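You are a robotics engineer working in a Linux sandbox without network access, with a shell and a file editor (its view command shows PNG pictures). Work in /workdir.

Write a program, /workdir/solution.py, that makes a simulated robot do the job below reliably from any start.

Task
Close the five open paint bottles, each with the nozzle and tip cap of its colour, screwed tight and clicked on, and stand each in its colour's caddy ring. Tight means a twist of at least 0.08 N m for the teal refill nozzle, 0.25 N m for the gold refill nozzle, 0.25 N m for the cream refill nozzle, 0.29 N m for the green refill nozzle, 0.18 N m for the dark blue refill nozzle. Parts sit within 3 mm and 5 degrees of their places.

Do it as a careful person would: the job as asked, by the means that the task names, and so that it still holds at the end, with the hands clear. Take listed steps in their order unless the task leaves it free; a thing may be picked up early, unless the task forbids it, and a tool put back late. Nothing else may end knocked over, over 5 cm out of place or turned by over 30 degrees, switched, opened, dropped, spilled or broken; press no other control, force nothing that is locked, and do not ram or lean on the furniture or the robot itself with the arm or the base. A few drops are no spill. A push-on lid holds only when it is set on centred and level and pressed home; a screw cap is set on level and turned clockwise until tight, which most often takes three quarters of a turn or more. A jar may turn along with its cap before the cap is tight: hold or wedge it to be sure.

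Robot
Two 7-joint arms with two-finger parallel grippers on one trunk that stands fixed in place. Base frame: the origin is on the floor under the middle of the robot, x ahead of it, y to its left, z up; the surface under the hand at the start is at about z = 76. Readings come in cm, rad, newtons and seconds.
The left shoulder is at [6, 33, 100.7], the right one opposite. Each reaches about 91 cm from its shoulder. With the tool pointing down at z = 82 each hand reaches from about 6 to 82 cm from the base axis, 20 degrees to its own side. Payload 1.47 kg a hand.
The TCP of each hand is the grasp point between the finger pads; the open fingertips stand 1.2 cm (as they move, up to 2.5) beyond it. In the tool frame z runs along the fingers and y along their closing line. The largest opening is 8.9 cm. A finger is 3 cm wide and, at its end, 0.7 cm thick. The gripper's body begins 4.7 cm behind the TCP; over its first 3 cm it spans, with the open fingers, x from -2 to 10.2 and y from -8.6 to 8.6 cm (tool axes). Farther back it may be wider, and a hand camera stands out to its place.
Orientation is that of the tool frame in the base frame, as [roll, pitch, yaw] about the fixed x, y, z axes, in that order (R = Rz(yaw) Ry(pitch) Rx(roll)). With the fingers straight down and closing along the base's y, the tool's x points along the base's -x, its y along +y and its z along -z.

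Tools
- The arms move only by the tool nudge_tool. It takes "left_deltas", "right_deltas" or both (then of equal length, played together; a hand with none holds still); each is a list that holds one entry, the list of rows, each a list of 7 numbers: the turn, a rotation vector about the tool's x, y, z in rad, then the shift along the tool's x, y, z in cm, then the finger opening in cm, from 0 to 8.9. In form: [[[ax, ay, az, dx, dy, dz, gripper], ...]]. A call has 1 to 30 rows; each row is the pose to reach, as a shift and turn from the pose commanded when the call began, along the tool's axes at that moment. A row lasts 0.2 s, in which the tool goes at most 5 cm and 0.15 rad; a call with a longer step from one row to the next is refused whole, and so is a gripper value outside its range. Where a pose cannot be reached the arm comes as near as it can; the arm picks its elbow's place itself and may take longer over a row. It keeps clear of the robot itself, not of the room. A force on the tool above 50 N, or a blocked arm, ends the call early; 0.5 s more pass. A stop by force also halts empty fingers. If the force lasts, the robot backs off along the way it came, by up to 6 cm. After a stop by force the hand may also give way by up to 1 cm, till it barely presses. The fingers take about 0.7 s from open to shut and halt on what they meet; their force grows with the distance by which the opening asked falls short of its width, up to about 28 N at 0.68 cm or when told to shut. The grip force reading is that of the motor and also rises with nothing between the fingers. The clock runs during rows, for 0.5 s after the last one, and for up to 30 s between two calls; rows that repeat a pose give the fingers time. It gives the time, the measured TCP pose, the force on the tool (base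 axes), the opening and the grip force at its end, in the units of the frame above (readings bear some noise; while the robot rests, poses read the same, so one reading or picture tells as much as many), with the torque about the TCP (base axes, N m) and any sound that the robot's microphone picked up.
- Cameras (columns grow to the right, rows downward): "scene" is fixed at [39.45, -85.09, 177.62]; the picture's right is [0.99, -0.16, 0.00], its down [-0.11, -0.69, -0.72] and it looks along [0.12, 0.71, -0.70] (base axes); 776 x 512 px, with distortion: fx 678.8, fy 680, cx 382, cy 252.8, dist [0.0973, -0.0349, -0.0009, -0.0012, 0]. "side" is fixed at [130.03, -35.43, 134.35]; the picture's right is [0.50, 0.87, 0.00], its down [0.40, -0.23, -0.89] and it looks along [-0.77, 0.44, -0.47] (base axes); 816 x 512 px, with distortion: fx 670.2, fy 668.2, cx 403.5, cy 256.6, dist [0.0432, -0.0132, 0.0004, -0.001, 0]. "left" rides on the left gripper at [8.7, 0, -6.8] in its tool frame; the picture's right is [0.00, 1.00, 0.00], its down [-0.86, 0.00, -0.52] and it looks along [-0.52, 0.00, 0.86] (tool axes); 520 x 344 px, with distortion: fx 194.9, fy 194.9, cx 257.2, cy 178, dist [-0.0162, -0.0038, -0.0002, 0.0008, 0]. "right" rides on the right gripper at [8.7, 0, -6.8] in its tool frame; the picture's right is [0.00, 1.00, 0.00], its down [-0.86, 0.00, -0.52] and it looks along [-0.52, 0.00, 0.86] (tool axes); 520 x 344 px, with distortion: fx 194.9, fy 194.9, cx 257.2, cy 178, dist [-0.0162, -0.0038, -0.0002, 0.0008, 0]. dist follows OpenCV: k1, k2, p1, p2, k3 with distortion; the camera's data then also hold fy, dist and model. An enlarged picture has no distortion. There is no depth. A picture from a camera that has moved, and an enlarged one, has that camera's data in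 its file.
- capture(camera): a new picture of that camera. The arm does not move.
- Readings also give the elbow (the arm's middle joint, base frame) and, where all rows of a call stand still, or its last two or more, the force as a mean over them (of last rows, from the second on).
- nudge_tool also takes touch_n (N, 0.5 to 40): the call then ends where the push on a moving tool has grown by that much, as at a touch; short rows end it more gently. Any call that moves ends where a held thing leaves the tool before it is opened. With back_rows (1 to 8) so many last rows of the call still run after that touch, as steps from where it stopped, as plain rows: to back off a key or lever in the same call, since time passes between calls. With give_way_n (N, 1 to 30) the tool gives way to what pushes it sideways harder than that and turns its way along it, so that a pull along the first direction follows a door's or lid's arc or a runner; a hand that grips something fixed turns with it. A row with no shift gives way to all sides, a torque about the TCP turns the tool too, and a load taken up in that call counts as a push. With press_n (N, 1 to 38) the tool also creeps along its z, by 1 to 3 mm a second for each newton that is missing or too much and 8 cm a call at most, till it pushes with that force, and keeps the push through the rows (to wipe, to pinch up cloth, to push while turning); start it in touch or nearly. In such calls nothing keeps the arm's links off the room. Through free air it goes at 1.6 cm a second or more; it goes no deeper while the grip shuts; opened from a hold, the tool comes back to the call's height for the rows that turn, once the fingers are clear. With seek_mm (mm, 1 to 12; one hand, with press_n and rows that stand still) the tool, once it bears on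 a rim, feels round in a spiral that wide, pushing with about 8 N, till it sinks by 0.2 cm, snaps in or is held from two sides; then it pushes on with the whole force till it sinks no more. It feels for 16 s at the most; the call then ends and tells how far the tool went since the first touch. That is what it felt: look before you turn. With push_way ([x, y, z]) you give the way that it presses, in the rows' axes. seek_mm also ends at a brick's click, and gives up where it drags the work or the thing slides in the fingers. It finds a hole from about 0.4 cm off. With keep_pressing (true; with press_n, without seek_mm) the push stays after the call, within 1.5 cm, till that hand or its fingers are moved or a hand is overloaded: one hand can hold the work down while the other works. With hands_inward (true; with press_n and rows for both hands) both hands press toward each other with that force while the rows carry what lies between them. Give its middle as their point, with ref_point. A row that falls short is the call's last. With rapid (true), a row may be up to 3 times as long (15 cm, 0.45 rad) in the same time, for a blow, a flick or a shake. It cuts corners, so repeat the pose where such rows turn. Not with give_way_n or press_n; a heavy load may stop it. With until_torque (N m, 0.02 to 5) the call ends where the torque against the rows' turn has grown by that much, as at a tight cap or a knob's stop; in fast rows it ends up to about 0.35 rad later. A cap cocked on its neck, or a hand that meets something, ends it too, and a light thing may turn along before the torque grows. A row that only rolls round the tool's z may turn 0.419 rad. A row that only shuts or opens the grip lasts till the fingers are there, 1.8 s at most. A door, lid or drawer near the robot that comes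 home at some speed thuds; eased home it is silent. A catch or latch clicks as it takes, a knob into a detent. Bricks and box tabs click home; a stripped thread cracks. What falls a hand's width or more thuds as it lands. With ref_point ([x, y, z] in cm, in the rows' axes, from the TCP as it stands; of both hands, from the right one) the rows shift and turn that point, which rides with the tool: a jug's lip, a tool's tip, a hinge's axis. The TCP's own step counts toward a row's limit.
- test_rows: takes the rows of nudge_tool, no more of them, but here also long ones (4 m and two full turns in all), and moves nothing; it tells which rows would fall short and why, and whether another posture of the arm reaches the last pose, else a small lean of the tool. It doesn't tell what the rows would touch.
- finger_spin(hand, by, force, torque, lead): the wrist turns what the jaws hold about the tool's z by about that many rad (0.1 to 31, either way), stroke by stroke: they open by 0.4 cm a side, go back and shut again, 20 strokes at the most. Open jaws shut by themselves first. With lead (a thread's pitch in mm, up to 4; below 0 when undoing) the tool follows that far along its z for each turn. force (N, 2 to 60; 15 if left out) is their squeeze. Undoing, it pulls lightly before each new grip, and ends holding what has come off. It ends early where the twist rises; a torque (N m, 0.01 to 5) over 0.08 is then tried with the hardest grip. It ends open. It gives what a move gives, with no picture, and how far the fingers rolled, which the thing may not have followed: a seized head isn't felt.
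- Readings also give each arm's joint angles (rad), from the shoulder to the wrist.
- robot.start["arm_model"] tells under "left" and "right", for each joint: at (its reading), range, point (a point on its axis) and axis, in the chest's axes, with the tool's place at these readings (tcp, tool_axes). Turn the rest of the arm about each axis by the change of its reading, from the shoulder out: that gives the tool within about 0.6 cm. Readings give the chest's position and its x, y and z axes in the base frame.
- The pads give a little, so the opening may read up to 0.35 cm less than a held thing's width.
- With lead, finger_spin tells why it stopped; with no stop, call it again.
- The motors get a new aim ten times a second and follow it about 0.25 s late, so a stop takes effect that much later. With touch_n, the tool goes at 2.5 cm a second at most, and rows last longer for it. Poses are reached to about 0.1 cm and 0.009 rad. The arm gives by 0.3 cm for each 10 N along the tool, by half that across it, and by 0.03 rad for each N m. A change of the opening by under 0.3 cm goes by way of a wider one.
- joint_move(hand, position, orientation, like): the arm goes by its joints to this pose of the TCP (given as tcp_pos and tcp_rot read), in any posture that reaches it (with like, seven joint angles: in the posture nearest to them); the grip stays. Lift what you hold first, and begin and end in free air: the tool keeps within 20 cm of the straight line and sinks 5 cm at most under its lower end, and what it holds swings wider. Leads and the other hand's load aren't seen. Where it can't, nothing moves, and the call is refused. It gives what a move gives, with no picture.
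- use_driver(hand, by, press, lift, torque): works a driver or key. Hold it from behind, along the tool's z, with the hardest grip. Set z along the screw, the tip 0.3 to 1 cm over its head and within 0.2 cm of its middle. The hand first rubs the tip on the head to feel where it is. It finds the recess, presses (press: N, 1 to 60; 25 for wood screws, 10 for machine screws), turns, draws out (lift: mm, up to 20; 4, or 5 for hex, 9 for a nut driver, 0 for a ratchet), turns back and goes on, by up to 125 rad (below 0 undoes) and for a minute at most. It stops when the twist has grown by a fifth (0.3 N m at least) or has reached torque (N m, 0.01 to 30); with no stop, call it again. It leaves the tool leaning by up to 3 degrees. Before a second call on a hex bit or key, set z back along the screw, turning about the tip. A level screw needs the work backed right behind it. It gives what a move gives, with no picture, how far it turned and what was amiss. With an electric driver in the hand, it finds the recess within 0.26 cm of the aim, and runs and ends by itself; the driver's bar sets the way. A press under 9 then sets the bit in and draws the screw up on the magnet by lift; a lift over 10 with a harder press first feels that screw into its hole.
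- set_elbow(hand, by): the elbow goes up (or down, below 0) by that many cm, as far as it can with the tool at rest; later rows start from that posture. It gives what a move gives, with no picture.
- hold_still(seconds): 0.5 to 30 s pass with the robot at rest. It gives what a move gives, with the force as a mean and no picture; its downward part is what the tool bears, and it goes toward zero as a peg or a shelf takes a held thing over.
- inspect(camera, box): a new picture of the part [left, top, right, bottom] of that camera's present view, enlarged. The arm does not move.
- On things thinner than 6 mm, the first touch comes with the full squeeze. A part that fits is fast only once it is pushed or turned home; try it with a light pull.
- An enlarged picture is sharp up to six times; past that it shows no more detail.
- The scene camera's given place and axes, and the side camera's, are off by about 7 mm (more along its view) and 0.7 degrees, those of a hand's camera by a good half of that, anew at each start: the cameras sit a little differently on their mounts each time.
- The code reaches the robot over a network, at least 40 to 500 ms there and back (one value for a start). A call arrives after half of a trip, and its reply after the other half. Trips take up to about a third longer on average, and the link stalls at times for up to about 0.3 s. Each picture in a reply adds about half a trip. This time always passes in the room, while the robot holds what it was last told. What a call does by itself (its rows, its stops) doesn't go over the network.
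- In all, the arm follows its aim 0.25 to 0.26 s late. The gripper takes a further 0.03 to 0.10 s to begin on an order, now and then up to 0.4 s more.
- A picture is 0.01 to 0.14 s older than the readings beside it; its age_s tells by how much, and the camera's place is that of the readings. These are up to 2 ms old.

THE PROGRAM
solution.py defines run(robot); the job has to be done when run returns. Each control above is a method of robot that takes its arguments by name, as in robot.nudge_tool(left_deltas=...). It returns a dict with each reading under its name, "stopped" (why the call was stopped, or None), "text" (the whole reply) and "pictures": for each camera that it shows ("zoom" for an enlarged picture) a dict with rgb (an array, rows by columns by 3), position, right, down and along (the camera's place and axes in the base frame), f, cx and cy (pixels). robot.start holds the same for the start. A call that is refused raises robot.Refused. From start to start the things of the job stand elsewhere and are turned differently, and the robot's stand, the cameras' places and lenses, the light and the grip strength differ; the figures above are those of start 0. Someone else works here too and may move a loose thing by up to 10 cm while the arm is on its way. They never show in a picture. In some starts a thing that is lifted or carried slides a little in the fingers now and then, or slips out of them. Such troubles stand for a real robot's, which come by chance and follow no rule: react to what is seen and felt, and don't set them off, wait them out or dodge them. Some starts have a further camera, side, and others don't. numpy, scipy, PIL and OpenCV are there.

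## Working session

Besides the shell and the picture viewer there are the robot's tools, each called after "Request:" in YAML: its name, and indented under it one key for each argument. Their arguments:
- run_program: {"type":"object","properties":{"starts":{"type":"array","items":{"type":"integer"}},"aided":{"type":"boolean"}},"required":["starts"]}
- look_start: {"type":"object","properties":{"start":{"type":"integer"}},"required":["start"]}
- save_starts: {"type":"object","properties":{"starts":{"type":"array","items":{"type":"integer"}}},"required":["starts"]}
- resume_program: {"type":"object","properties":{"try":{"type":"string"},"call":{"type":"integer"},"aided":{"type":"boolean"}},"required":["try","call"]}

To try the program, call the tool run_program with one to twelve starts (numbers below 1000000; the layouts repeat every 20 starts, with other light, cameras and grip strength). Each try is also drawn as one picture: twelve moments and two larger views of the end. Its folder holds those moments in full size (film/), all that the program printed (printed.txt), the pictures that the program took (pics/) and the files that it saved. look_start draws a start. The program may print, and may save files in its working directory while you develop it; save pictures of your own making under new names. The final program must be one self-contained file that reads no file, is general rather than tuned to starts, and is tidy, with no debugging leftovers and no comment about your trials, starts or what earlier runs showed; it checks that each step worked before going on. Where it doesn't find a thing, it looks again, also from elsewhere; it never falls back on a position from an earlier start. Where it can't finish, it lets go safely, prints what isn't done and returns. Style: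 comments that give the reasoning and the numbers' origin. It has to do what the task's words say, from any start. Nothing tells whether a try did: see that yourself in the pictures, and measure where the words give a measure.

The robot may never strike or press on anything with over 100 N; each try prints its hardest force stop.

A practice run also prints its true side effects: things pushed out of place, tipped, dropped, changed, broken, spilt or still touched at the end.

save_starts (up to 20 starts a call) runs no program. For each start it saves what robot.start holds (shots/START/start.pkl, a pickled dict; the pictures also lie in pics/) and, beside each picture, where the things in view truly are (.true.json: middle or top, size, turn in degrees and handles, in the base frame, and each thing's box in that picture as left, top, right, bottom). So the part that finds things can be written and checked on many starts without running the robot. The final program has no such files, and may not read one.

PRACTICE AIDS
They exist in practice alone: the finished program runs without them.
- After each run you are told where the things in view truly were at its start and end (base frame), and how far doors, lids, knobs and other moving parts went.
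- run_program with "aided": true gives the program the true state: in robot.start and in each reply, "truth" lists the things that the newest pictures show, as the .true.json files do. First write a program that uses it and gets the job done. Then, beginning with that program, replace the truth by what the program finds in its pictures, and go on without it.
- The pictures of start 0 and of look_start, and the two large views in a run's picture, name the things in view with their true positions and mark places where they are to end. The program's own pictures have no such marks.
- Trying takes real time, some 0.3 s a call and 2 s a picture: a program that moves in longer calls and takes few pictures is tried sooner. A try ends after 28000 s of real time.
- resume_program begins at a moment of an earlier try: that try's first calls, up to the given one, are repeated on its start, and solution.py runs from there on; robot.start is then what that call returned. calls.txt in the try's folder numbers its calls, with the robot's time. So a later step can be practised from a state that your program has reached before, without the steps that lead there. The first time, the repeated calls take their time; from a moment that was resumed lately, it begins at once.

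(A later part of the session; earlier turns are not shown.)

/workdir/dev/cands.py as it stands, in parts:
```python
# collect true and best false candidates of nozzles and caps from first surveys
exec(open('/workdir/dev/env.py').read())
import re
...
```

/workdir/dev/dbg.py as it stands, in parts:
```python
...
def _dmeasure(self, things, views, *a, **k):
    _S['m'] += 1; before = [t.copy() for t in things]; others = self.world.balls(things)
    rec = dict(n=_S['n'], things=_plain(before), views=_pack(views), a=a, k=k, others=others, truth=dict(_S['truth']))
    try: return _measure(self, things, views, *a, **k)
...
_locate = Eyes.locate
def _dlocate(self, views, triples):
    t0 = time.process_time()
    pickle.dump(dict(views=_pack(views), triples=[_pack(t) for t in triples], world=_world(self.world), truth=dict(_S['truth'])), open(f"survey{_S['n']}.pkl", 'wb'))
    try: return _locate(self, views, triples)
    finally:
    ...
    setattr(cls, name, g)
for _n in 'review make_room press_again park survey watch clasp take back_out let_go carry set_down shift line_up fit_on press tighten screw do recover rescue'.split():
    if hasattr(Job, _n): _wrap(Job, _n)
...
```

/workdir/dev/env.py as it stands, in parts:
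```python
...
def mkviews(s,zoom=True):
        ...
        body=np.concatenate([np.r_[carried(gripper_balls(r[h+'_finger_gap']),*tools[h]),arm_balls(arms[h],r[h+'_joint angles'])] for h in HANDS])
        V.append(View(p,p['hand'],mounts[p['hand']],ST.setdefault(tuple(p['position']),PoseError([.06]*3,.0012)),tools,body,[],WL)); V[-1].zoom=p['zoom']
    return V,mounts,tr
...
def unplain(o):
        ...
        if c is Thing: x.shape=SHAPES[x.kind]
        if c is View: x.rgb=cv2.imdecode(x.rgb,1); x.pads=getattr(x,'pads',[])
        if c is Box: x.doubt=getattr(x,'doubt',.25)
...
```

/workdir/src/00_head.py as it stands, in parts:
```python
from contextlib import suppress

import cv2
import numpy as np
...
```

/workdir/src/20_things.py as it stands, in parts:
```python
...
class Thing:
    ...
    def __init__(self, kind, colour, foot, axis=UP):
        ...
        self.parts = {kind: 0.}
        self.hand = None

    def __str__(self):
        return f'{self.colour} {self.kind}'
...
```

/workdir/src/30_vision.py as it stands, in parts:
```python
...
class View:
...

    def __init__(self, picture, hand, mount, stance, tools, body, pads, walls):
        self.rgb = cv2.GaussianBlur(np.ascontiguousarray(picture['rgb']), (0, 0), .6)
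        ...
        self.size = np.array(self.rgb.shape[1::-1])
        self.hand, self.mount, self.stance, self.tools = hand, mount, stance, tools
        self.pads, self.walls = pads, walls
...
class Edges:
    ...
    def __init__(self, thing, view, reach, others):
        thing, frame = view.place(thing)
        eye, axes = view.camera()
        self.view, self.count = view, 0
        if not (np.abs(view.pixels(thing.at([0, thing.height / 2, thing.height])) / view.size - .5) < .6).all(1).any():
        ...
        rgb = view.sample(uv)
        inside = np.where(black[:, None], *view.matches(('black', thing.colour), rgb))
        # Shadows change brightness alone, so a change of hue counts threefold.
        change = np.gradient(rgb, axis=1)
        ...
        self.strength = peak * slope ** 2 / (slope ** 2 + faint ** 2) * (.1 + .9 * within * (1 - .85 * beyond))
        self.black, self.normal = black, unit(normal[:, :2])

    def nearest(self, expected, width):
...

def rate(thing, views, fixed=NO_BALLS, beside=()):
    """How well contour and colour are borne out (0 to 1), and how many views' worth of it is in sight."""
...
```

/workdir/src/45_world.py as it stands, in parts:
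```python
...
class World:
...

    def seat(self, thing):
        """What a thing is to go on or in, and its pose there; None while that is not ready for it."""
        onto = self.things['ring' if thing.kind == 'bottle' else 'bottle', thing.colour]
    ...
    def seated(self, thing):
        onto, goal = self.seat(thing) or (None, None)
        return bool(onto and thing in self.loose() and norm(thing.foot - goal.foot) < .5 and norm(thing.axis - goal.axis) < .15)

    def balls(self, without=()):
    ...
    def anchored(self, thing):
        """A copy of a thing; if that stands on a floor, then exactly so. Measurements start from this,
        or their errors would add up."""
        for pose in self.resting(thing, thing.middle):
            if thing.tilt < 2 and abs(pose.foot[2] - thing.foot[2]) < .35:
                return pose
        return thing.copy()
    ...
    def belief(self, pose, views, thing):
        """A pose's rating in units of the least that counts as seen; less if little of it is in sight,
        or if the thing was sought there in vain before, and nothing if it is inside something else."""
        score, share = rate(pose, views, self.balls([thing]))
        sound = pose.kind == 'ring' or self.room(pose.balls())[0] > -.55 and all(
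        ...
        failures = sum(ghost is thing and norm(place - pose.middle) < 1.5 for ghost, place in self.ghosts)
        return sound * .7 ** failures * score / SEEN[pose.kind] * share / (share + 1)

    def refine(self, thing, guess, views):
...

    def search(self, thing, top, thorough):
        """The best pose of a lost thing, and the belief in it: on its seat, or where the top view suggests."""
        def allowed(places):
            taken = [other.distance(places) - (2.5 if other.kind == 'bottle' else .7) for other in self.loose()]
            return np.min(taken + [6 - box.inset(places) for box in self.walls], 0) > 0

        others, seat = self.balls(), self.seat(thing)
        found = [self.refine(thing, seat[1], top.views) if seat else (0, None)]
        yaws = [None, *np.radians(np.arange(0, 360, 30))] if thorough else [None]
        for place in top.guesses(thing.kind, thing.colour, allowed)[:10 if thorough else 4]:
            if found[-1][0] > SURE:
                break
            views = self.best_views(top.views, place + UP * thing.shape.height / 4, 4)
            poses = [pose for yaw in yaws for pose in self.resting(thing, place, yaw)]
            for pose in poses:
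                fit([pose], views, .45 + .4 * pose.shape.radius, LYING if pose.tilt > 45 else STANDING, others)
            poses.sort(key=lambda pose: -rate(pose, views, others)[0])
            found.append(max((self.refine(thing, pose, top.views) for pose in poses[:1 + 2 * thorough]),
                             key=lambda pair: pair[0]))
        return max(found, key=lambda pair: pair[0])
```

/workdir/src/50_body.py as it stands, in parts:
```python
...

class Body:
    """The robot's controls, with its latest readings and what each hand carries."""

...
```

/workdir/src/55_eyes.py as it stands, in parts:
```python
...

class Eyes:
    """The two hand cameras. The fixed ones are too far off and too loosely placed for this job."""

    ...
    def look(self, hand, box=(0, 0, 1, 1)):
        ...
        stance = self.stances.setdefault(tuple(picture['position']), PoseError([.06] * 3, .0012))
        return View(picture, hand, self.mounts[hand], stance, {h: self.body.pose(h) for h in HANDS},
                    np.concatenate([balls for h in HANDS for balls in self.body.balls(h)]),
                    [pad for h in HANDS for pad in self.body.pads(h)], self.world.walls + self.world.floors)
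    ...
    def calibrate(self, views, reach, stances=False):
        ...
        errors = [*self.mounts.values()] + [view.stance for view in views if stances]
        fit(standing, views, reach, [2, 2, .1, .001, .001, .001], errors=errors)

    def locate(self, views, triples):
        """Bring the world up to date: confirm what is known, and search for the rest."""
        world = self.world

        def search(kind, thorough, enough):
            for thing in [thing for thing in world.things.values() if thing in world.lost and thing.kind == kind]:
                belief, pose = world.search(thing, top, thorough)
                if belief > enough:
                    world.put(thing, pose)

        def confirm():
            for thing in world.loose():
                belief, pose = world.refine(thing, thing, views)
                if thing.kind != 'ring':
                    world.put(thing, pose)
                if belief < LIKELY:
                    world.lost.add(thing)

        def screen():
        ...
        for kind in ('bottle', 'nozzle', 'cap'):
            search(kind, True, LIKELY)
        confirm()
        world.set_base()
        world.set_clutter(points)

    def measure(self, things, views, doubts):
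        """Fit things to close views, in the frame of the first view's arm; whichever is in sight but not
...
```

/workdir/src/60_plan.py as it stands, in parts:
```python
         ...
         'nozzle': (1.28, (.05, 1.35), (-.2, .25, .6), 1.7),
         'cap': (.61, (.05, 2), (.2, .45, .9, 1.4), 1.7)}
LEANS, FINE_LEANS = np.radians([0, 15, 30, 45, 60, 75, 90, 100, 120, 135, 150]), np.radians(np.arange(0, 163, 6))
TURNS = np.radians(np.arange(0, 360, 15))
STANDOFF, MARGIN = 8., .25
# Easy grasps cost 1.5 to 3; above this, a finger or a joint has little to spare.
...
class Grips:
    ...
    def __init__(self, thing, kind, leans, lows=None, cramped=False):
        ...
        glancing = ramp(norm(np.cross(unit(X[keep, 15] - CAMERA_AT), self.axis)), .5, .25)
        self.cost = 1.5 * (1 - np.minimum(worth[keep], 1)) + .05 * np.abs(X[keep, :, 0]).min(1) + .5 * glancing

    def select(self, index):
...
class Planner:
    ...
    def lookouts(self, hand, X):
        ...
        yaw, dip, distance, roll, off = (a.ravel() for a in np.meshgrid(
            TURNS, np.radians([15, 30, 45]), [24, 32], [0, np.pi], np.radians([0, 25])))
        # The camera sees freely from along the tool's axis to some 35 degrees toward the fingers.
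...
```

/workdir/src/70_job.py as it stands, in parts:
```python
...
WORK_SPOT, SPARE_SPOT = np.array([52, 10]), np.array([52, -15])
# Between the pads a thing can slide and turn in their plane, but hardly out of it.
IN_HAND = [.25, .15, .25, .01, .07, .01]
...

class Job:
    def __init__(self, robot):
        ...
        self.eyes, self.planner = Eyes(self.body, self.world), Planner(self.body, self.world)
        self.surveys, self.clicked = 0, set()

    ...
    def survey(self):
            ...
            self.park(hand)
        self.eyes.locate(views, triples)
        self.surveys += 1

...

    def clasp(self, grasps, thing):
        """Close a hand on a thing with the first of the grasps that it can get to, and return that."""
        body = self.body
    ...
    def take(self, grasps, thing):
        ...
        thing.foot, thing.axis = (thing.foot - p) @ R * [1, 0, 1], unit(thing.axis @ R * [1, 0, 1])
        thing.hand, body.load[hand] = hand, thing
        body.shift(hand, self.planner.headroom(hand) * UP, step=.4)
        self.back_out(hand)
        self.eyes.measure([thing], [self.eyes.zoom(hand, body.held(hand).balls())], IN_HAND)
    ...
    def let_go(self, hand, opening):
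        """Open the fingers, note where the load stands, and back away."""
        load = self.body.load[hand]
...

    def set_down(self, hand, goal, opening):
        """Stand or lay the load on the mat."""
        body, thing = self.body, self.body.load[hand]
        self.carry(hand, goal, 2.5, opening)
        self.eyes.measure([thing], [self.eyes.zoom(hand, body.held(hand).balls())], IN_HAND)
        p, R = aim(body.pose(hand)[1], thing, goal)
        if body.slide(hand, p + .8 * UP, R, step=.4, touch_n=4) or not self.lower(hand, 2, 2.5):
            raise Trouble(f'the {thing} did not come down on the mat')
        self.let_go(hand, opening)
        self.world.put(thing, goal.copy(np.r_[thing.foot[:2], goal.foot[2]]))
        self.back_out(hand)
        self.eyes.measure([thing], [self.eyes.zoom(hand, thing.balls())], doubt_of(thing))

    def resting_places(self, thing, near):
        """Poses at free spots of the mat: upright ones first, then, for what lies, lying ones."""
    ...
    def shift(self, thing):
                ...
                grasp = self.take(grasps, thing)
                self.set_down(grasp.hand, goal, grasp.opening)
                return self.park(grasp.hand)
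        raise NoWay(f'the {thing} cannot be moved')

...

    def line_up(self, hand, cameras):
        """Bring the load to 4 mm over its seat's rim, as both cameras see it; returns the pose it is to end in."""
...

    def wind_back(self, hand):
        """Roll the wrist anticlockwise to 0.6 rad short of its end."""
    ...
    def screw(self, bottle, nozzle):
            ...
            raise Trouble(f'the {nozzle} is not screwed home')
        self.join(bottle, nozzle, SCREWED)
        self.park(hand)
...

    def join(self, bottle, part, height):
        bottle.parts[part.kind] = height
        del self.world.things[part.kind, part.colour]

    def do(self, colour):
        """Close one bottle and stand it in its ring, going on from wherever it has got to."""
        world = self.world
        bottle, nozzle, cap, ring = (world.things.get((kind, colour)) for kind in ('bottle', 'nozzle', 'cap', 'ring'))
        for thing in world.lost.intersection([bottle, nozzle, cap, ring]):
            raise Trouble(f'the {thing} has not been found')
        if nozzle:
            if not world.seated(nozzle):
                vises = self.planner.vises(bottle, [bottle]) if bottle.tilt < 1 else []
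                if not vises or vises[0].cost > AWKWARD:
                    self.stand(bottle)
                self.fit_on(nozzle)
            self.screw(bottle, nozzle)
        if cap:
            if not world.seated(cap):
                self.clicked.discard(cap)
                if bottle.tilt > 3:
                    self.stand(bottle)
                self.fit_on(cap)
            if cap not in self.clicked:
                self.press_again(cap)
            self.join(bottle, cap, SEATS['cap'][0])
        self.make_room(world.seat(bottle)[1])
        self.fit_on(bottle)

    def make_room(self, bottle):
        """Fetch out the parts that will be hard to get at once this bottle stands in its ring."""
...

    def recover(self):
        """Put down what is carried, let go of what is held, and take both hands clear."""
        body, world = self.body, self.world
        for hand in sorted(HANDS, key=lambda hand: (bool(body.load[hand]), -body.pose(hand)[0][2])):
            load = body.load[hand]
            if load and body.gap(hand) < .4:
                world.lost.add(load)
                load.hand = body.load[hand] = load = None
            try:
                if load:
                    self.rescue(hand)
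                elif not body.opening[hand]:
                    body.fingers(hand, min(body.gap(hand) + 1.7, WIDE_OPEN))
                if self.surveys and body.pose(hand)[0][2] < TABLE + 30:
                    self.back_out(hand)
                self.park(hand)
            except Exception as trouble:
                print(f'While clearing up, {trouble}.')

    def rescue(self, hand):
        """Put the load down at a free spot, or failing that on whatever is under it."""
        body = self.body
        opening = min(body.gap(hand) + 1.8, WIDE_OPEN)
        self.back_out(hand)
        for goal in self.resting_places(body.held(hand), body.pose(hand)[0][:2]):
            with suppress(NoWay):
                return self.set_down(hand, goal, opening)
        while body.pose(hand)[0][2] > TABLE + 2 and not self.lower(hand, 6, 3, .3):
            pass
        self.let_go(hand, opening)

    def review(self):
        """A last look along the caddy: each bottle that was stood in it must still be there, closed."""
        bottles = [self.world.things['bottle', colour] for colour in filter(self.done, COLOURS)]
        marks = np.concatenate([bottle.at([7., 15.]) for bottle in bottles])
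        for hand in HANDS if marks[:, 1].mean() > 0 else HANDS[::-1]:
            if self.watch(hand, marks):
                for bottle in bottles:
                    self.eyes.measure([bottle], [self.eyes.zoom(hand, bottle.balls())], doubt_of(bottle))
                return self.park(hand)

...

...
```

```bash
cd /workdir
cat > /tmp/e.py <<'E'
exec(open('/workdir/dev/sub.py').read())
sub('20_things.py','''        self.hand = None

    def __str__''','''        self.hand = self.gripped = None

    def __str__''')
sub('30_vision.py','''        thing, frame = view.place(thing)
        eye, axes = view.camera()
''','''        held, (thing, frame), (eye, axes) = bool(thing.hand), view.place(thing), view.camera()
''','''        inside = np.where(black[:, None], *view.matches(('black', thing.colour), rgb))
''','''        shaded, coloured = view.matches(('black', thing.colour), rgb)
        # Between the fingers it may be too dark for any colour.
        inside = np.where(black[:, None], shaded, np.maximum(coloured, .6 * held * shaded))
''','''        self.black, self.normal = black, unit(normal[:, :2])
''','''        self.black, self.normal, self.around = black, unit(normal[:, :2]), light[:, span + 3 + int(.1 * self.scale)]
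''')
between('30_vision.py','def rate(',None,'''def tint(thing, view, edges, others):
    """0 to 1: how well a thing, given in the base frame, has its colour."""
    marks = thing.at(thing.shape.marks)
    # Gloss runs along the axis, so look to either side of it too.
    aside = .35 * unit(np.cross(thing.axis, thing.foot - view.origin))
    marks = np.r_[marks, marks + aside, marks - aside]
    marks = marks[view.shows(marks, others)]
    if not len(marks) and thing.kind != 'nozzle':
        return .6
    own, doubtful = 0, 1
    if len(marks) and edges.black.mean() < .68:
        own = np.sort(view.matches([thing.colour], view.sample(view.pixels(marks)[None]), True), None)[-3:].mean()
        doubtful = ramp(view.grey[2] - np.median(edges.around), .3, .6)
    if thing.kind != 'nozzle' or not edges.black.any():
        return own
    # In the shade, or with only its collar in sight, a nozzle's colour is neither proved nor
    # disproved. It is then told from other dark things by a collar that is black all over.
    core = (thing.at([.3, .6])[:, None] + .8 * heading(TURNS[::2]) @ frame(thing.axis, aside).T).reshape(-1, 3)
    core = core[view.shows(core, others)]
    if len(core) < 6:
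        return max(own, .3 * doubtful)
    brightest = np.percentile(tones(view.sample(view.pixels(core)[None]))[..., 2], 90)
    return max(own, .6 * doubtful * ramp(np.percentile(edges.around[edges.black], 25) - brightest, .1, .5))


def rate(thing, views, fixed=NO_BALLS, beside=()):
    """How well contour and colour are borne out (0 to 1), and how many views' worth of it is in sight."""
    scores, shares = [], []
    for view in views:
        others = np.concatenate([fixed] + [view.place(other)[0].balls() for other in beside])
        edges = Edges(thing, view, 0, others)
        if edges.count > 5 and edges.share > .25:
            colour = 1 if thing.hand else tint(thing, view, edges, others)
            scores.append(edges.agreement() * (.15 + .85 * min(1, 1.3 * colour)))
            shares.append(edges.share)
    return (np.average(scores, weights=shares), sum(shares)) if shares else (0., 0.)


def groove(cap, view):
    """How clearly a dark line runs round a cap near its top, and near its foot: 0.06 to 0.15 for the
    groove that is 0.45 cm from the closed end, under 0.04 for none. It doesn't show along the axis."""
    cap = view.place(cap)[0]
    side, h = np.cross(cap.axis, unit(view.origin - cap.middle)), np.arange(.15, 2.06, .02)
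    X = cap.at(h)[:, None] + cap.shape.radius * heading(np.linspace(-.8, .8, 13)) @ frame(cap.axis, side).T
    light = tones(view.sample(view.pixels(X)))[..., 2]
    valley = np.clip(np.minimum(light[:-8], light[8:]) - light[4:-4], 0, .15)
    seen = view.shows(X[4:-4].reshape(-1, 3)).reshape(valley.shape) & (norm(side) > .5)
    depth = np.mean(valley * seen, 1)
    return depth[h[4:-4] > 1.5].max(), depth[h[4:-4] < .7].max()
''')
sub('60_plan.py','''TURNS = np.radians(np.arange(0, 360, 15))
''','')
sub('00_head.py','''HANDS = ''','''TURNS = np.radians(np.arange(0, 360, 15))
HANDS = ''')
E
python /tmp/e.py; cat /tmp/c1.log /tmp/c2.log | wc -l
cat > dev/t_cand.py <<'E'
exec(open('/workdir/dev/env.py').read())
for f in sorted(glob.glob('/workdir/dev/cand/*.pkl'))[int(sys.argv[1])::2]:
    run=f.split('/')[-1][:-4]; n,C=pickle.load(open(f,'rb')); E,W,V,T,tr=afterworld(run,n)
    for k,c,ok,foot,axis in C:
        if ok: W.put(W.things[k,c],Thing(k,c,foot,axis))
    for kind in ('nozzle','cap'):
        s=''
        for col in COL:
            t=W.things[kind,col]; B=[(W.belief(Thing(k,c,foot,axis),W.best_views(V,Thing(k,c,foot,axis).middle,10),t),foot) for k,c,ok,foot,axis in C if (k,c)==(kind,col)]
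            b,foot=max(B[1:] or [(0,UP)],key=lambda x:x[0]); s+=' %s %.2f/%.2f%s'%(col[:2],B[0][0],b,str(foot[:2].round().astype(int)) if b>.45 else '')
        print(run[-3:],kind[:3],s)
E
export OMP_NUM_THREADS=1 OPENBLAS_NUM_THREADS=1; python dev/t_cand.py 0 > /tmp/o0 & python dev/t_cand.py 1 > /tmp/o1; wait; sort -k2,2 -k1,1 /tmp/o0 /tmp/o1
```

```text
10
201 cap  te 1.79/0.63[54 67] go 1.66/0.35 cr 0.58/0.30 gr 1.81/0.66[57 58] da 1.65/0.72[ 77 -36]
202 cap  te 1.68/0.48[ 76 -32] go 1.59/0.35 cr 1.26/0.28 gr 1.76/0.64[58 69] da 1.64/0.54[ 77 -33]
203 cap  te 1.72/0.72[61 74] go 1.61/0.43 cr 1.24/0.29 gr 1.77/0.44 da 0.78/0.54[ 81 -33]
204 cap  te 1.68/0.41 go 1.39/0.45 cr 1.42/0.47[76 16] gr 1.67/0.45[64 69] da 1.42/0.62[ 86 -28]
206 cap  te 1.80/0.63[ 30 -36] go 1.53/0.28 cr 1.49/0.38 gr 1.83/0.51[61 48] da 1.46/0.58[ 81 -48]
209 cap  te 1.77/0.70[65 67] go 1.48/0.40 cr 1.07/0.42 gr 1.75/0.71[67 58] da 1.07/0.62[ 86 -36]
210 cap  te 1.57/0.58[ 30 -36] go 1.01/0.32 cr 1.46/0.38 gr 1.83/0.49[60 50] da 0.96/0.55[ 81 -48]
212 cap  te 1.74/0.65[ 28 -36] go 1.63/0.40 cr 1.39/0.34 gr 1.77/0.40 da 1.39/0.60[87 69]
214 cap  te 1.78/0.70[ 30 -34] go 1.61/0.43 cr 0.93/0.33 gr 1.84/0.53[61 54] da 1.65/0.58[ 81 -42]
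215 cap  te 1.42/0.68[ 30 -34] go 1.60/0.19 cr 1.58/0.36 gr 1.83/0.51[62 54] da 1.56/0.53[ 81 -43]
201 noz  te 1.64/0.59[ 77 -35] go 1.80/0.17 cr 1.44/0.17 gr 1.57/0.78[57 57] da 1.80/1.11[ 77 -38]
202 noz  te 1.70/0.55[ 77 -30] go 1.17/0.48[79 51] cr 1.46/0.17 gr 1.64/0.39 da 1.57/0.98[ 77 -33]
203 noz  te 1.51/0.84[61 74] go 1.75/0.45[84 50] cr 1.49/0.13 gr 1.51/0.14 da 1.79/0.68[ 82 -30]
204 noz  te 1.55/0.42 go 1.50/0.37 cr 1.74/0.21 gr 1.49/0.69[73  5] da 1.80/0.82[ 87 -28]
206 noz  te 1.73/0.42 go 1.60/0.57[81 39] cr 1.52/0.36 gr 1.58/0.62[53 58] da 1.96/0.98[ 82 -48]
209 noz  te 1.57/0.83[65 69] go 1.82/0.36 cr 1.64/0.31 gr 1.77/0.60[58 68] da 1.77/0.80[ 87 -35]
210 noz  te 1.57/0.42 go 1.51/0.30 cr 1.60/0.18 gr 1.45/0.61[52 58] da 1.84/0.79[ 82 -48]
212 noz  te 1.53/0.46[53 56] go 1.59/0.30 cr 1.35/0.18 gr 1.75/0.18 da 1.66/1.02[ 77 -48]
214 noz  te 1.71/1.09[58 60] go 1.12/0.30 cr 1.53/0.34 gr 1.58/0.60[53 63] da 1.96/1.04[ 82 -42]
215 noz  te 1.48/0.65[58 62] go 1.84/0.17 cr 1.86/0.15 gr 1.71/0.47[ 66 -11] da 1.76/0.95[ 82 -43]
```

```bash
cd /workdir; grep -c "def tint\|def groove" src/30_vision.py; cat > /tmp/e.py <<'E'
exec(open('/workdir/dev/sub.py').read())
sub('45_world.py',
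'''        return bool(onto and thing in self.loose() and norm(thing.foot - goal.foot) < .5 and norm(thing.axis - goal.axis) < .15)
''','''        # A bottle this near its ring's middle can only be inside it.
        near = .9 if thing.kind == 'bottle' else .5
        return bool(onto and thing in self.loose() and norm(thing.foot - goal.foot) < near and norm(thing.axis - goal.axis) < .15)

    def steady(self, bottle):
        """Whether a bottle stands upright with its whole foot on one level."""
        return bottle.tilt < 3 and not np.ptp(self.support(bottle.foot + 1.8 * heading(TURNS)))
''',
'''        """A copy of a thing; if that stands on a floor, then exactly so. Measurements start from this,
        or their errors would add up."""
        for pose in self.resting(thing, thing.middle):
            if thing.tilt < 2 and abs(pose.foot[2] - thing.foot[2]) < .35:
''','''        """A copy of a thing: as it was gripped, or exactly upright on its floor, if it is held or stands.
        Measurements start from this, or their errors would add up."""
        if thing.hand:
            return thing.gripped.copy()
        for pose in self.resting(thing, thing.middle):
            if thing.tilt < 2 and (abs(pose.foot[2] - thing.foot[2]) < .35 or thing.kind == 'ring'):
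''',
'''        """A pose's rating in units of the least that counts as seen; less if little of it is in sight,
        or if the thing was sought there in vain before, and nothing if it is inside something else."""
''','''        """A pose's rating in units of the least that counts as seen. It is less if little of it is in
        sight, if the thing was sought there in vain before or was last seen far from there, and
        nothing if it is inside something else."""
''',
'''        return sound * .7 ** failures * score / SEEN[pose.kind] * share / (share + 1)
''','''        far = thing.foot.any() and norm((pose.foot - thing.foot)[:2]) > 30
        return sound * .7 ** (failures + far) * score / SEEN[pose.kind] * share / (share + 1)
''')
between('45_world.py','    def search(',None,'''    def search(self, thing, top, thorough):
        """The belief in the best pose of a lost thing, and that pose: where it was, on its seat, or
        where the top view suggests."""
        def allowed(places):
            # A bottle smears its colour over its surroundings, so these are searched last.
            taken = [other.distance(places) - (2.5 if other.kind == 'bottle' and not thorough else .6)
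                     for other in self.loose()]
            return np.min(taken + [6 - box.inset(places) for box in self.walls], 0) > 0

        others, seat = self.balls(), self.seat(thing)
        known = [thing] * bool(thing.foot.any()) + ([seat[1]] if seat else [])
        found = [(0, None)] + [self.refine(thing, pose, top.views) for pose in known]
        yaws = [None, *np.radians(np.arange(0, 360, 30))] if thorough else [None]
        # What the top view shows of a lying nozzle is its collar, 1 cm from its middle.
        offset = 1. * (thing.kind == 'nozzle')
        for place in top.guesses(thing.kind, thing.colour, allowed)[:14 if thorough else 4]:
            if max(belief for belief, _ in found) > SURE:
                break
            views = self.best_views(top.views, place + UP * thing.shape.height / 4, 4)
            poses = [pose for yaw in yaws
                     for pose in self.resting(thing, place if yaw is None else place + offset * heading(yaw), yaw)]
            for pose in poses:
                fit([pose], views, .45 + .4 * pose.shape.radius, LYING if pose.tilt > 45 else STANDING, others)
            poses.sort(key=lambda pose: -rate(pose, views, others)[0])
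            found += [self.refine(thing, pose, top.views) for pose in poses[:1 + 2 * thorough]]
        return max(found, key=lambda pair: pair[0])
''')
sub('50_body.py','''class Body:
''','''class Reversed(Trouble):
    """A cap lies the other way round than was thought; nothing else has changed."""


class Body:
''')
sub('55_eyes.py','''        fit(standing, views, reach, [2, 2, .1, .001, .001, .001], errors=errors)

    def locate(self, views, triples):
        """Bring the world up to date: confirm what is known, and search for the rest."""
''','''        fit(standing, views, reach, [2, 2, .1, .001, .001, .001], errors=errors)

    def centre(self, hand, views):
        """Correct a camera's sideways error so that, in wide views, the open fingers mirror each other.
        What is held between them then needs no measuring in that direction."""
        shifts, unlike = np.arange(-.3, .305, .01), 0
        for view in views:
            (p, R), gap = view.tools[hand], view.gap
            y, z = (a.ravel() for a in np.meshgrid(gap / 2 + np.arange(-.5, 1.5, .05), fingertip(gap) - np.arange(.3, 3, .2)))
            X = (p + np.stack(np.broadcast_arrays(1.6, shifts[:, None] + side * y, z), -1) @ R.T for side in (1, -1))
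            one, other = (ramp(view.grey[2] - tones(view.sample(view.pixels(part)))[..., 2], .3, .9) for part in X)
            unlike = unlike + np.abs(one - other).mean(1)
        if views and 0 < unlike.argmin() < len(shifts) - 1:
            self.mounts[hand].value[0] -= shifts[unlike.argmin()]

    def locate(self, views, triples, least):
        """Bring the world up to date: confirm what is known, and search for the rest. A thing counts
        as found if the belief in it is over `least`."""
''',
'''        def confirm():
            for thing in world.loose():
                belief, pose = world.refine(thing, thing, views)
                if thing.kind != 'ring':
                    world.put(thing, pose)
                if belief < LIKELY:
                    world.lost.add(thing)
''','''        def confirm(enough):
            for thing in world.loose():
                belief, pose = world.refine(thing, thing, views)
                if belief < (least if thing.kind in ('ring', 'bottle') else enough):
                    world.lost.add(thing)
                else:
                    world.put(thing, world.anchored(thing if thing.kind == 'ring' else pose))
''','''        confirm()
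        rings =''','''        # Small things have look-alikes: doubtful ones must hold their own against all other places.
        confirm(SURE)
        rings =''','''            search(kind, True, LIKELY)
        confirm()
        world.set_base()
        world.set_clutter(points)
''','''            search(kind, True, least)
        confirm(least)
        world.set_base()
        world.set_clutter(points)
        for hand in HANDS:
            self.centre(hand, [view for triple in triples for view in triple if view.hand == hand])
''')
between('55_eyes.py','    def measure(',None,'''    def measure(self, things, views):
        """Fit things to close views, in the frame of the first view's arm; whichever is in sight but not
        borne out is lost. A held thing is felt to be there, however poorly it shows."""
        world, others, fits = self.world, self.world.balls(things), []
        for view in views:
            view.stance.doubt = np.repeat((.03, .001) if view.hand == views[0].hand else (.2, .002), 3)
        # A wide search may lock on to the wrong edges, so it must rate twice as well as a narrow one.
        for wide in (False, True):
            poses = [world.anchored(thing) for thing in things]
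            for view in views:
                view.stance.value = np.zeros(6)
            fit(poses, views, 1. if wide else .35, [doubt_of(thing, wide) for thing in things], others,
                [view.stance for view in views])
            ratings = [rate(pose, views, others, [other for other in poses if other is not pose]) for pose in poses]
            fits.append(((2 - wide) * np.prod([score + .03 for score, _ in ratings]), wide, poses, ratings))
        _, wide, poses, ratings = max(fits, key=lambda fit: fit[0])
        for thing, pose, (score, share) in zip(things, poses, ratings):
            top, foot = np.max([groove(pose, view) for view in views], 0) if thing.kind == 'cap' else (0, 0)
            if not thing.hand and share > .3 and score < .45 * SEEN[thing.kind] and max(top, foot) < .06:
                world.lost.add(thing)
                world.ghosts.append((thing, thing.middle))
                raise Trouble(f'the {thing} is not where it should be')
            turned = foot > max(.06, 2.5 * top)
            thing.foot, thing.axis = (pose.at(pose.height), -pose.axis) if turned else (pose.foot, pose.axis)
            if thing.hand and (wide or turned):
                thing.gripped = thing.copy()
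            if turned:
                raise Reversed(f'the {thing} is the other way round')
''')
sub('55_eyes.py','''class Eyes:
''','''def doubt_of(thing, wide):
    """How far a thing may have shifted and turned from where it should be; `wide` allows for mishaps."""
    if thing.hand:
        # It can slide and turn in the plane of the pads, but hardly out of it. A cap's sides are in
        # their shadow, so there the pads' own place is trusted more than the picture.
        doubt = [.12, .015, .12, .005, .04, .005] if thing.kind == 'cap' else [.25, .15, .25, .01, .07, .01]
        return np.multiply(doubt, [3, 1, 3, 1, 3, 1] if wide else 1)
    if thing.kind == 'nozzle' and thing.foot[2] > TABLE + 10:
        # On a bottle it may sit too high, or cocked.
        doubt = [.3, .3, .3, .07, .07, .07]
    elif thing.tilt < 1:
        # One camera alone needs the height given.
        doubt = [.3, .3, .08, .001, .001, .001]
    else:
        doubt = [.3, .3, .1, .02, .02, .1] if thing.tilt > 80 else [.3, .3, .1, .03, .03, .03]
    return np.multiply(doubt, [3, 3, 1, 3, 3, 3] if wide else 1)


class Eyes:
''','''        return View(picture, hand, self.mounts[hand], stance, {h: self.body.pose(h) for h in HANDS},
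''','''        return View(picture, hand, self.body.gap(hand), self.mounts[hand], stance, {h: self.body.pose(h) for h in HANDS},
''')
sub('30_vision.py','def __init__(self, picture, hand, mount, stance, tools, body, pads, walls):','def __init__(self, picture, hand, gap, mount, stance, tools, body, pads, walls):',
'self.hand, self.mount, self.stance, self.tools = hand, mount, stance, tools','self.hand, self.gap, self.mount, self.stance, self.tools = hand, gap, mount, stance, tools')
E
python /tmp/e.py && sed -i "s/if c is View: x.rgb=cv2.imdecode(x.rgb,1);/if c is View: x.gap=getattr(x,'gap',8.9); x.rgb=cv2.imdecode(x.rgb,1);/; s/V.append(View(p,p\['hand'\],/V.append(View(p,p['hand'],8.9,/" dev/env.py; grep -n "eyes.measure\|IN_HAND\|ON_TOP\|doubt_of" src/70_job.py | cut -c1-150
```

```text
2
10:IN_HAND = [.25, .15, .25, .01, .07, .01]
12:ON_TOP = [.3, .3, .3, .07, .07, .07]
15:def doubt_of(thing):
85:        self.eyes.measure([thing], [self.eyes.zoom(hand, thing.balls())], doubt_of(thing))
112:        self.eyes.measure([thing], [self.eyes.zoom(hand, body.held(hand).balls())], IN_HAND)
144:        self.eyes.measure([thing], [self.eyes.zoom(hand, body.held(hand).balls())], IN_HAND)
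151:        self.eyes.measure([thing], [self.eyes.zoom(hand, thing.balls())], doubt_of(thing))
187:            self.eyes.measure([thing, onto], views, [IN_HAND, doubt_of(onto)])
225:        self.eyes.measure([thing], [self.eyes.zoom(camera, thing.balls()) for camera in cameras],
226:                          ON_TOP if thing.kind == 'nozzle' else doubt_of(thing))
253:        self.eyes.measure([cap], [self.eyes.zoom(grasp.hand, cap.balls())], doubt_of(cap))
289:            eyes.measure([nozzle], views, ON_TOP)
403:                    self.eyes.measure([bottle], [self.eyes.zoom(hand, bottle.balls())], doubt_of(bottle))
```

```bash
cd /workdir; cat > /tmp/e.py <<'E'
exec(open('/workdir/dev/sub.py').read())
sub('55_eyes.py','def confirm(enough):','def confirm(large, small):',"if belief < (least if thing.kind in ('ring', 'bottle') else enough):","if belief < (large if thing.kind in ('ring', 'bottle') else small):",
'confirm(SURE)','confirm(LIKELY, SURE)','        confirm(least)','        confirm(least, least)',
'''    def measure(self, things, views):
''','''    def check(self, thing, *hands):
        """Measure one thing in a close view from each of these hands."""
        placed = self.body.held(thing.hand) if thing.hand else thing
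        self.measure([thing], [self.zoom(hand, placed.balls()) for hand in hands])

    def measure(self, things, views):
''')
sub('45_world.py','return bottle.tilt < 3 and not','return bottle.tilt < 2 and not')
sub('60_plan.py',"'cap': (.61, (.05, 2), (.2, .45, .9, 1.4), 1.7)}","'cap': (.61, (.05, 2), (.2, .5, .8, 1.2), 1.7)}",
'''        self.cost = 1.5 * (1 - np.minimum(worth[keep], 1)) + .05 * np.abs(X[keep, :, 0]).min(1) + .5 * glancing
''','''        # A cap's foot should stick out to be seen, and a bottle held by its collar has little room to slide.
        drawback = ramp(self.low, .8, .2) if kind == 'cap' else .4 * (kind != thing.kind)
        self.cost = 1.5 * (1 - np.minimum(worth[keep], 1)) + .05 * np.abs(X[keep, :, 0]).min(1) + .5 * glancing + drawback
''','np.radians([15, 30, 45]), [24, 32]','np.radians([5, 15, 30, 45]), [24, 32]')
between('70_job.py','# Between the pads a thing can slide','class Job:','''# How far (cm) off the middle each part still finds its way on or in, and the force that then feels it down.
PLAY = {'nozzle': (.16, 3), 'cap': (.28, 3), 'bottle': (.3, 7)}
SETBACKS = 8


''')
sub('70_job.py','self.surveys, self.clicked = 0, set()','self.surveys = 0',
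'''        self.eyes.locate(views, triples)
''','''        # Each find is checked from close by before it is touched, so later surveys may be less strict.
        self.eyes.locate(views, triples, max(.3, LIKELY - .05 * self.surveys))
''',
'''    def clasp(self, grasps, thing):
''','''    def examine(self, things, marks):
        """Check things from the side, with whichever hand can get a view of the marks."""
        for hand in HANDS if marks[:, 1].mean() > 0 else HANDS[::-1]:
            if self.watch(hand, marks):
                for thing in things:
                    self.eyes.check(thing, hand)
                return self.park(hand)
        raise NoWay(f'there is no view of the {things[0]}')

    def clasp(self, grasps, thing):
''',
'''        self.eyes.measure([thing], [self.eyes.zoom(hand, thing.balls())], doubt_of(thing))
        p, R = aim(R, grasp.held, thing)
''','''        self.eyes.check(thing, hand)
        p, R = aim(R, grasp.held, thing)
''',
'''        thing.hand, body.load[hand] = hand, thing
''','''        thing.hand, body.load[hand] = hand, thing
        thing.gripped = thing.copy()
''',
'''        self.eyes.measure([thing], [self.eyes.zoom(hand, body.held(hand).balls())], IN_HAND)
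        return grasp
''','''        self.eyes.check(thing, hand)
        return grasp
''','"""Open the fingers, note where the load stands, and back away."""','"""Open the fingers, and note where the load stands."""',
'''                self.set_down(grasp.hand, goal, grasp.opening)
                return self.park(grasp.hand)
        raise NoWay''','''                self.carry(grasp.hand, goal, 2.5, grasp.opening)
                self.set_down(grasp.hand, goal, grasp.opening)
                return self.park(grasp.hand)
        self.world.ghosts.append((thing, thing.middle))
        raise NoWay''','eyes.measure([nozzle], views, ON_TOP)','eyes.measure([nozzle], views)')
between('70_job.py','    def set_down(','    def resting_places','''    def set_down(self, hand, goal, opening):
        """Stand or lay the load on the mat under it. If it has slid in the fingers, it touches early or late."""
        body, thing = self.body, self.body.load[hand]
        self.eyes.check(thing, hand)
        p, R = aim(body.pose(hand)[1], thing, goal)
        if not (body.slide(hand, p + .8 * UP, R, step=.4, touch_n=4) or any(self.lower(hand, 2, 2.5) for _ in range(2))):
            raise Trouble(f'the {thing} did not come down on the mat')
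        self.let_go(hand, opening)
        self.world.put(thing, goal.copy(np.r_[thing.foot[:2], goal.foot[2]]))
        self.back_out(hand)
        self.eyes.check(thing, hand)

''')
between('70_job.py','    def line_up(','    def wind_back','''    def line_up(self, hand, cameras, miss):
        """Bring the load to 4 mm over its seat's rim, as the cameras see it, and aside by `miss`."""
        body, thing, views = self.body, self.body.load[hand], []
        depth = SEATS[thing.kind][1]
        for attempt in range(4):
            onto, goal = self.world.seat(thing)
            balls = np.r_[body.held(hand).balls(), onto.balls()]
            near = balls[norm(balls[:, :3] - goal.at(depth)) < (13 if thing.kind == 'bottle' else 7)]
            views = [self.eyes.zoom(camera, near) for camera in cameras] + views[:len(cameras)]
            self.eyes.measure([thing, onto], views)
            p, R = aim(body.commanded[hand][1], thing, self.world.seat(thing)[1])
            off = norm((p + miss - body.commanded[hand][0])[:2])
            body.slide(hand, p + miss + (depth + .4) * UP, R, step=.5)
            if attempt and off < .15:
                break

    def insert(self, hand, cameras):
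        """Lower the load on to its seat. While it lands on the rim, line it up again; from the
        third time on, the pictures are doubted and it is tried a little to each side."""
        body, thing = self.body, self.body.load[hand]
        depth, (play, force) = SEATS[thing.kind][1], PLAY[thing.kind]
        for miss in [0 * UP, 0 * UP, *play * heading(np.pi * np.array([0, 1, .5, 1.5]))]:
            self.line_up(hand, cameras, miss)
            if depth < 2 or not self.lower(hand, depth - .6, force, .25):
                self.lower(hand, min(depth, 1.6) + 1, force)
            height = body.held(hand).foot[2] - self.world.seat(thing)[1].foot[2]
            if height < .35:
                return
            body.shift(hand, (depth + 2 - height) * UP, step=.4)
        raise Trouble(f'the {thing} will not go on')

    def fit_on(self, thing):
        """Set a nozzle on its bottle, press a cap on its nozzle, or stand a bottle in its ring."""
        body, world = self.body, self.world
        (onto, goal), depth = world.seat(thing), SEATS[thing.kind][1]
        grasps = self.planner.grasps(thing, goal, depth + 2)
        if not grasps:
            self.shift(thing)
            grasps = self.planner.grasps(thing, goal, depth + 2)
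        grasp = self.take(grasps, thing)
        hand, other = grasp.hand, other_hand(grasp.hand)
        self.carry(hand, goal, depth + 2, grasp.opening)
        marks = np.r_[goal.at([depth - 1, depth]), body.held(hand).at([0., .4])]
        cameras = [hand] + [other] * self.watch(other, marks)
        self.insert(hand, cameras)
        snapped = thing.kind == 'cap' and self.press(hand, (9, 13))
        self.let_go(hand, grasp.opening)
        world.put(thing, world.seat(thing)[1])
        if snapped:
            world.join(onto, thing, SEATS['cap'][0])
        self.back_out(hand)
        if not snapped:
            self.eyes.check(thing, *cameras)
        for camera in cameras:
            self.park(camera)
        if not (snapped or world.seated(thing)):
            raise Trouble(f'the {thing} does not sit right')

    def press(self, hand, forces):
        """Push a cap down with these forces in turn; returns whether it is on. It is heard to snap on at
        about 10 N; one that bears twice that without a sound was on already."""
        body, clicks = self.body, self.body.clicks
        for force in forces:
            # Arm and pads give by up to 0.9 mm for each newton.
            borne = self.lower(hand, .4 + .09 * force, force, .08)
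            if body.clicks > clicks:
                break
        push = body.read(hand, 'contact_force')[2]
        if not borne and push > 3:
            body.shift(hand, .05 * push * UP, step=.2)
        return body.clicks > clicks or borne and force > 20

    def press_again(self, cap):
        """Press a cap that may sit loose on its nozzle, in a fresh grip. From above or from afar a bare
        nozzle looks much like a capped one, so it is first looked at from the side."""
        bottle, goal = self.world.seat(cap)
        self.world.put(cap, goal)
        self.examine([cap], cap.at([0., 1., 2.]))
        if not self.world.seated(cap):
            raise Trouble(f'the {cap} does not sit right')
        grasp = self.clasp(self.planner.grasps(cap, cap, 0), cap)
        snapped = self.press(grasp.hand, (10, 15, 22))
        self.let_go(grasp.hand, grasp.opening)
        if not snapped:
            raise Trouble(f'the {cap} did not click on')
        self.world.join(bottle, cap, SEATS['cap'][0])
        self.back_out(grasp.hand)
        self.park(grasp.hand)

''')
sub('70_job.py','self.join(bottle, nozzle, SCREWED)','self.world.join(bottle, nozzle, SCREWED)')
sub('45_world.py','''    def seat(self, thing):
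''','''    def join(self, bottle, part, height):
        """From now on the part is one with the bottle."""
        bottle.parts[part.kind] = height
        del self.things[part.kind, part.colour]

    def seat(self, thing):
''')
between('70_job.py','    def join(','    def make_room','''    def do(self, colour):
        """Close one bottle and stand it in its ring, going on from wherever it has got to."""
        world = self.world
        bottle, nozzle, cap, ring = (world.things.get((kind, colour)) for kind in ('bottle', 'nozzle', 'cap', 'ring'))
        for thing in world.lost.intersection([bottle, nozzle, ring]):
            raise Trouble(f'the {thing} has not been found')
        if nozzle:
            if not world.seated(nozzle):
                vises = self.planner.vises(bottle, [bottle]) if world.steady(bottle) else []
                if not vises or vises[0].cost > AWKWARD:
                    self.stand(bottle)
                self.fit_on(nozzle)
            self.screw(bottle, nozzle)
        if cap:
            if not (world.steady(bottle) or world.seated(cap)):
                self.stand(bottle)
            if not (cap in world.lost or world.seated(cap)):
                self.fit_on(cap)
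            if 'cap' not in bottle.parts:
                self.press_again(cap)
        self.make_room(world.seat(bottle)[1])
        self.fit_on(bottle)

''')
between('70_job.py','    def recover(','def run(robot)','''    def recover(self):
        """Put down what is carried, let go of what is held, and take both hands clear, the higher first."""
        body = self.body
        for hand in sorted(HANDS, key=lambda hand: (bool(body.load[hand]), -body.pose(hand)[0][2])):
            for step in (self.rescue, self.rescue, self.empty, self.withdraw):
                try:
                    step(hand)
                except Exception as trouble:
                    print(f'While clearing up, {trouble}.')

    def rescue(self, hand):
        """Put the load down at a free spot. If it has slid up between the fingers, these touch first."""
        body = self.body
        if not body.load[hand] or body.gap(hand) < .4:
            return
        opening = min(body.gap(hand) + 1.8, WIDE_OPEN)
        self.back_out(hand)
        self.eyes.check(body.load[hand], hand)
        goals = list(self.resting_places(body.held(hand), body.pose(hand)[0][:2]))
        for rise, goal in product((0, .7, 2.5), goals):
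            try:
                self.carry(hand, goal.copy(goal.foot + rise * UP), 4, opening)
            except NoWay:
                continue
            return self.set_down(hand, goal, opening)

    def empty(self, hand):
        """Open a shut hand. A load that is still in it is first lowered on to whatever is under it."""
        body, load = self.body, self.body.load[hand]
        with suppress(Trouble):
            while load and body.gap(hand) > .4 and body.pose(hand)[0][2] > TABLE + 2 and not self.lower(hand, 6, 3, .3):
                pass
        if load or not body.opening[hand]:
            self.let_go(hand, min(body.gap(hand) + 1.7, WIDE_OPEN))
        if load:
            self.world.lost.add(load)

    def withdraw(self, hand):
        if self.surveys and self.body.pose(hand)[0][2] < TABLE + 30:
            with suppress(Trouble):
                self.back_out(hand)
        self.park(hand)

    def review(self):
        """A last look along the caddy: each bottle that was stood in it must still be there."""
        bottles = [self.world.things['bottle', colour] for colour in filter(self.done, COLOURS)]
        self.examine(bottles, np.concatenate([bottle.at([7., 15.]) for bottle in bottles]))

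    def work(self):
        """Do the colours one by one. After trouble, look again and go on, up to SETBACKS times a colour."""
        setbacks, stale = dict.fromkeys(COLOURS, 0), True
        while colours := [colour for colour in COLOURS if not self.done(colour) and setbacks[colour] < SETBACKS]:
            colour = colours[0]
            try:
                if stale:
                    self.survey()
                colour = min(colours, key=lambda colour: 40 * setbacks[colour] + self.effort(colour))
                self.planner.variety = min(.6 * setbacks[colour], 2)
                if not self.done(colour):
                    self.do(colour)
                if colours == [colour] and self.done(colour):
                    self.review()
                stale = False
            except Exception as trouble:
                print(f'{colour}: {trouble}.')
                setbacks[colour] += 1
                # A way that is blocked twice may be blocked by a phantom, which a new survey clears.
                stale = setbacks[colour] > 1 if isinstance(trouble, NoWay) else not isinstance(trouble, Reversed)
                self.recover()

    def effort(self, colour):
        """Bottles near the work spot go first, which clears the way for those behind them, and the
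        view for things that have not been found."""
        bottle = self.world.things['bottle', colour]
        missing = any(thing.colour == colour for thing in self.world.lost)
        return norm(bottle.foot[:2] - WORK_SPOT) - 50 * (len(bottle.parts) > 1) + 150 * missing


''')
sub('00_head.py','from contextlib import suppress\n','from contextlib import suppress\nfrom itertools import product\n')
E
python /tmp/e.py && sed -i 's/def _dlocate(self, views, triples):/def _dlocate(self, views, triples, least):/; s/try: return _locate(self, views, triples)/try: return _locate(self, views, triples, least)/; s/review make_room/review examine insert make_room/' dev/dbg.py; cat dev/t_loc.py; grep -n "_plain(o)" -A4 dev/dbg.py | head -8
```

```text
exec(open('/workdir/dev/env.py').read())
for f in sys.argv[1:]:
    E,V,T,tr=loadsurvey(f); t0=time.time(); E.locate(V,T); W=E.world; print(f,'cpu %.0f'%(time.time()-t0))
    for kind in SEEN:
        print(' ',kind,end=': ')
        for t in W.things.values():
            if t.kind==kind:
                T_=tr.get(t.colour+TN.get(kind,'?'))
                print('LOST' if t in W.lost else '%.2f'%W.belief(t,W.best_views(V,t.middle,10),t)+(' (e%.2f%s)'%(norm(t.middle-T_['centre']),' t%.0f/%.0f'%(t.tilt,T_['tilt']) if t.tilt or T_['tilt'] else '') if T_ else ''),end='  ')
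        print(flush=True)
48:def _plain(o):
49-    if isinstance(o, (list, tuple)): return [_plain(a) for a in o]
50-    if isinstance(o, Thing): return dict(_c='Thing', **{k: v for k, v in o.__dict__.items() if k != 'shape'})
51-    if isinstance(o, (View, Box, PoseError, Balls)): return dict(_c=type(o).__name__, **{k: _plain(v) for k, v in o.__dict__.items()})
52-    return o
```

```bash
cd /workdir; export OMP_NUM_THREADS=1 OPENBLAS_NUM_THREADS=1; sed -i "s/\*\*{k: v for k, v in o.__dict__.items() if k != 'shape'})/**{k: _plain(v) for k, v in o.__dict__.items() if k != 'shape'})/; s/rec = dict(n=_S\['n'\], things=_plain(before),/rec = dict(n=_S['n'], things=_plain(list(things)),/" dev/dbg.py; sed -i 's/E.locate(V,T)/E.locate(V,T,.5)/' dev/t_loc.py; ls runs/014_start20[16]/survey* runs/014_start210/survey*| tr '\n' ' '; cat > /tmp/a.py <<'E'
exec(open('/workdir/dev/env.py').read())
import re
# replay of held-cap measures, and cap test on bare nozzles
for run in sorted(glob.glob('/workdir/runs/014*')):
    n=min(int(re.findall(r'\d+',f.split('/')[-1])[0]) for f in glob.glob(f'{run}/survey*.pkl'))
    E,W,V,T,tr=afterworld(run.split('/')[-1],n); sh={}
    for h in HANDS:
        a=E.mounts[h].value[0]; E.centre(h,[v for t in T for v in t if v.hand==h]); sh[h]=E.mounts[h].value[0]-a
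    out=[]; bare=[]
    for f in sorted(glob.glob(run+'/m/*.pkl')):
        d=pickle.load(open(f,'rb'))
        if d['things'][0]['kind']!='cap' or not d['things'][0]['hand']: continue
        d=loadmeasure(f); th=d['things']; V=d['views']
        for m,h in {id(v.mount):(v.mount,v.hand) for v in V}.values(): m.value[0]+=sh[h]
        if abs(th[0].foot[1])<1e-9: grip=th[0].copy(); out.append(' |'+th[0].colour[:2]); first=True
        th[0].gripped=grip; W.balls=lambda w=():d['others']; E.world=W
        def err(ts):
            e=[V[0].place(t)[0].middle-d['truth'][t.colour+TN[t.kind]]['centre'] for t in ts]; return norm((e[0]-e[1])[:2])
        try: E.measure(th,V)
        except Trouble as e: out.append('!'+str(e)[-12:]); 
        grip=th[0].gripped
        if len(th)>1:
            out.append('%d>%d'%(100*err(d['after']),100*err(th)))
            if first and len(V)>1:
                cap=Thing('cap',th[0].colour,th[1].at(13.7)); W.things['bottle',cap.colour]=th[1]; W.balls=lambda w=():np.r_[d['others'],th[1].balls()]
                r=[]
                for wide in (0,1):
                    p=cap.copy(); fit([p],V[1:2],[.35,1][wide],doubt_of(p,wide),W.balls()); r.append(max(rate(p,V[1:2],W.balls())[0],3*max(groove(p,V[1]))))
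                bare.append(round(float(max(r)),2)); first=False
    print(run[-3:],*out,'  BARE',bare)
E
python /tmp/a.py
```

```text
runs/014_start201/survey302.pkl runs/014_start201/survey826.pkl runs/014_start201/survey83.pkl runs/014_start201/survey919.pkl runs/014_start206/survey1048.pkl runs/014_start206/survey389.pkl runs/014_start206/survey472.pkl runs/014_start206/survey83.pkl runs/014_start206/survey966.pkl runs/014_start210/survey241.pkl runs/014_start210/survey370.pkl runs/014_start210/survey567.pkl runs/014_start210/survey654.pkl runs/014_start210/survey83.pkl runs/014_start210/survey838.pkl runs/014_start210/survey921.pkl 201  |te 4>3 2>2  |da 5>6 9>8  |cr 6>6 7>6  |go 39>3 29>10 37>3 32>6  |gr 8>7 3>3   BARE [0.11, 0.26, 0.11, 0.12, 0.3]
202  |gr 11>5 1>3  |te  |te !er way round 13>10 12>9 10>5 9>6 13>9 12>10  |cr 5>5 5>5  |da 7>10 5>6  |te 6>6 9>9   BARE [0.3, 0.16, 0.16, 0.15, 0.1]
203  |gr 8>7 9>8  |te 8>5 3>2  |da 12>3 15>7 15>2  |go 31>10 28>8   BARE [0.16, 0.27, 0.15, 0.27]
204  |da 15>11 7>3  |cr 10>8 6>6  |te 5>6 10>10  |gr 10>10 13>13  |go 32>7 35>6 26>14 28>12 36>6 25>15  |go 19>1 45>9 48>3 53>4 51>8 51>8 53>6  |go 4>4 3>6   BARE [0.16, 0.11, 0.1, 0.28, 0.25, 0.15, 0.26]
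206  |te 12>12 14>13  |da 8>8 9>10  |go 1>1 9>7  |gr 6>7 9>10  |cr 14>27 9>15   BARE [0.21, 0.24, 0.24, 0.27, 0.21]
209  |da 1>1 5>2  |te 5>4 10>11  |cr 8>10 6>4  |gr 5>5 8>7  |go 5>10 25>17 43>8 43>3 74>12 90>8 104>1   BARE [0.08, 0.09, 0.16, 0.25, 0.19]
210  |gr !er way round 7>10 4>3 1>8 5>7 2>10 10>2  |da 1>2 3>5 5>3 7>3 12>3 !er way round 3>4  |te !it should be 6037>6030  |go 4>3 16>3   BARE [0.17, 0.11, 0.16, 0.32]
212  |te 10>9 6>5  |da 6>5 7>7  |gr 7>6 3>2  |go 8>6 9>6   BARE [0.31, 0.21, 0.29, 0.25]
214  |gr 9>10 7>6  |da 7>9 4>5  |go 17>2 20>4  |cr 2>0 5>3  |te 4>3 5>7   BARE [0.3, 0.14, 0.12, 0.1, 0.28]
215  |te 4>4 1>6  |gr 11>10 11>11  |cr 14>12 8>6  |go 30>7 28>8  |da 3>3 5>3   BARE [0.23, 0.31, 0.14, 0.25, 0.09]
```

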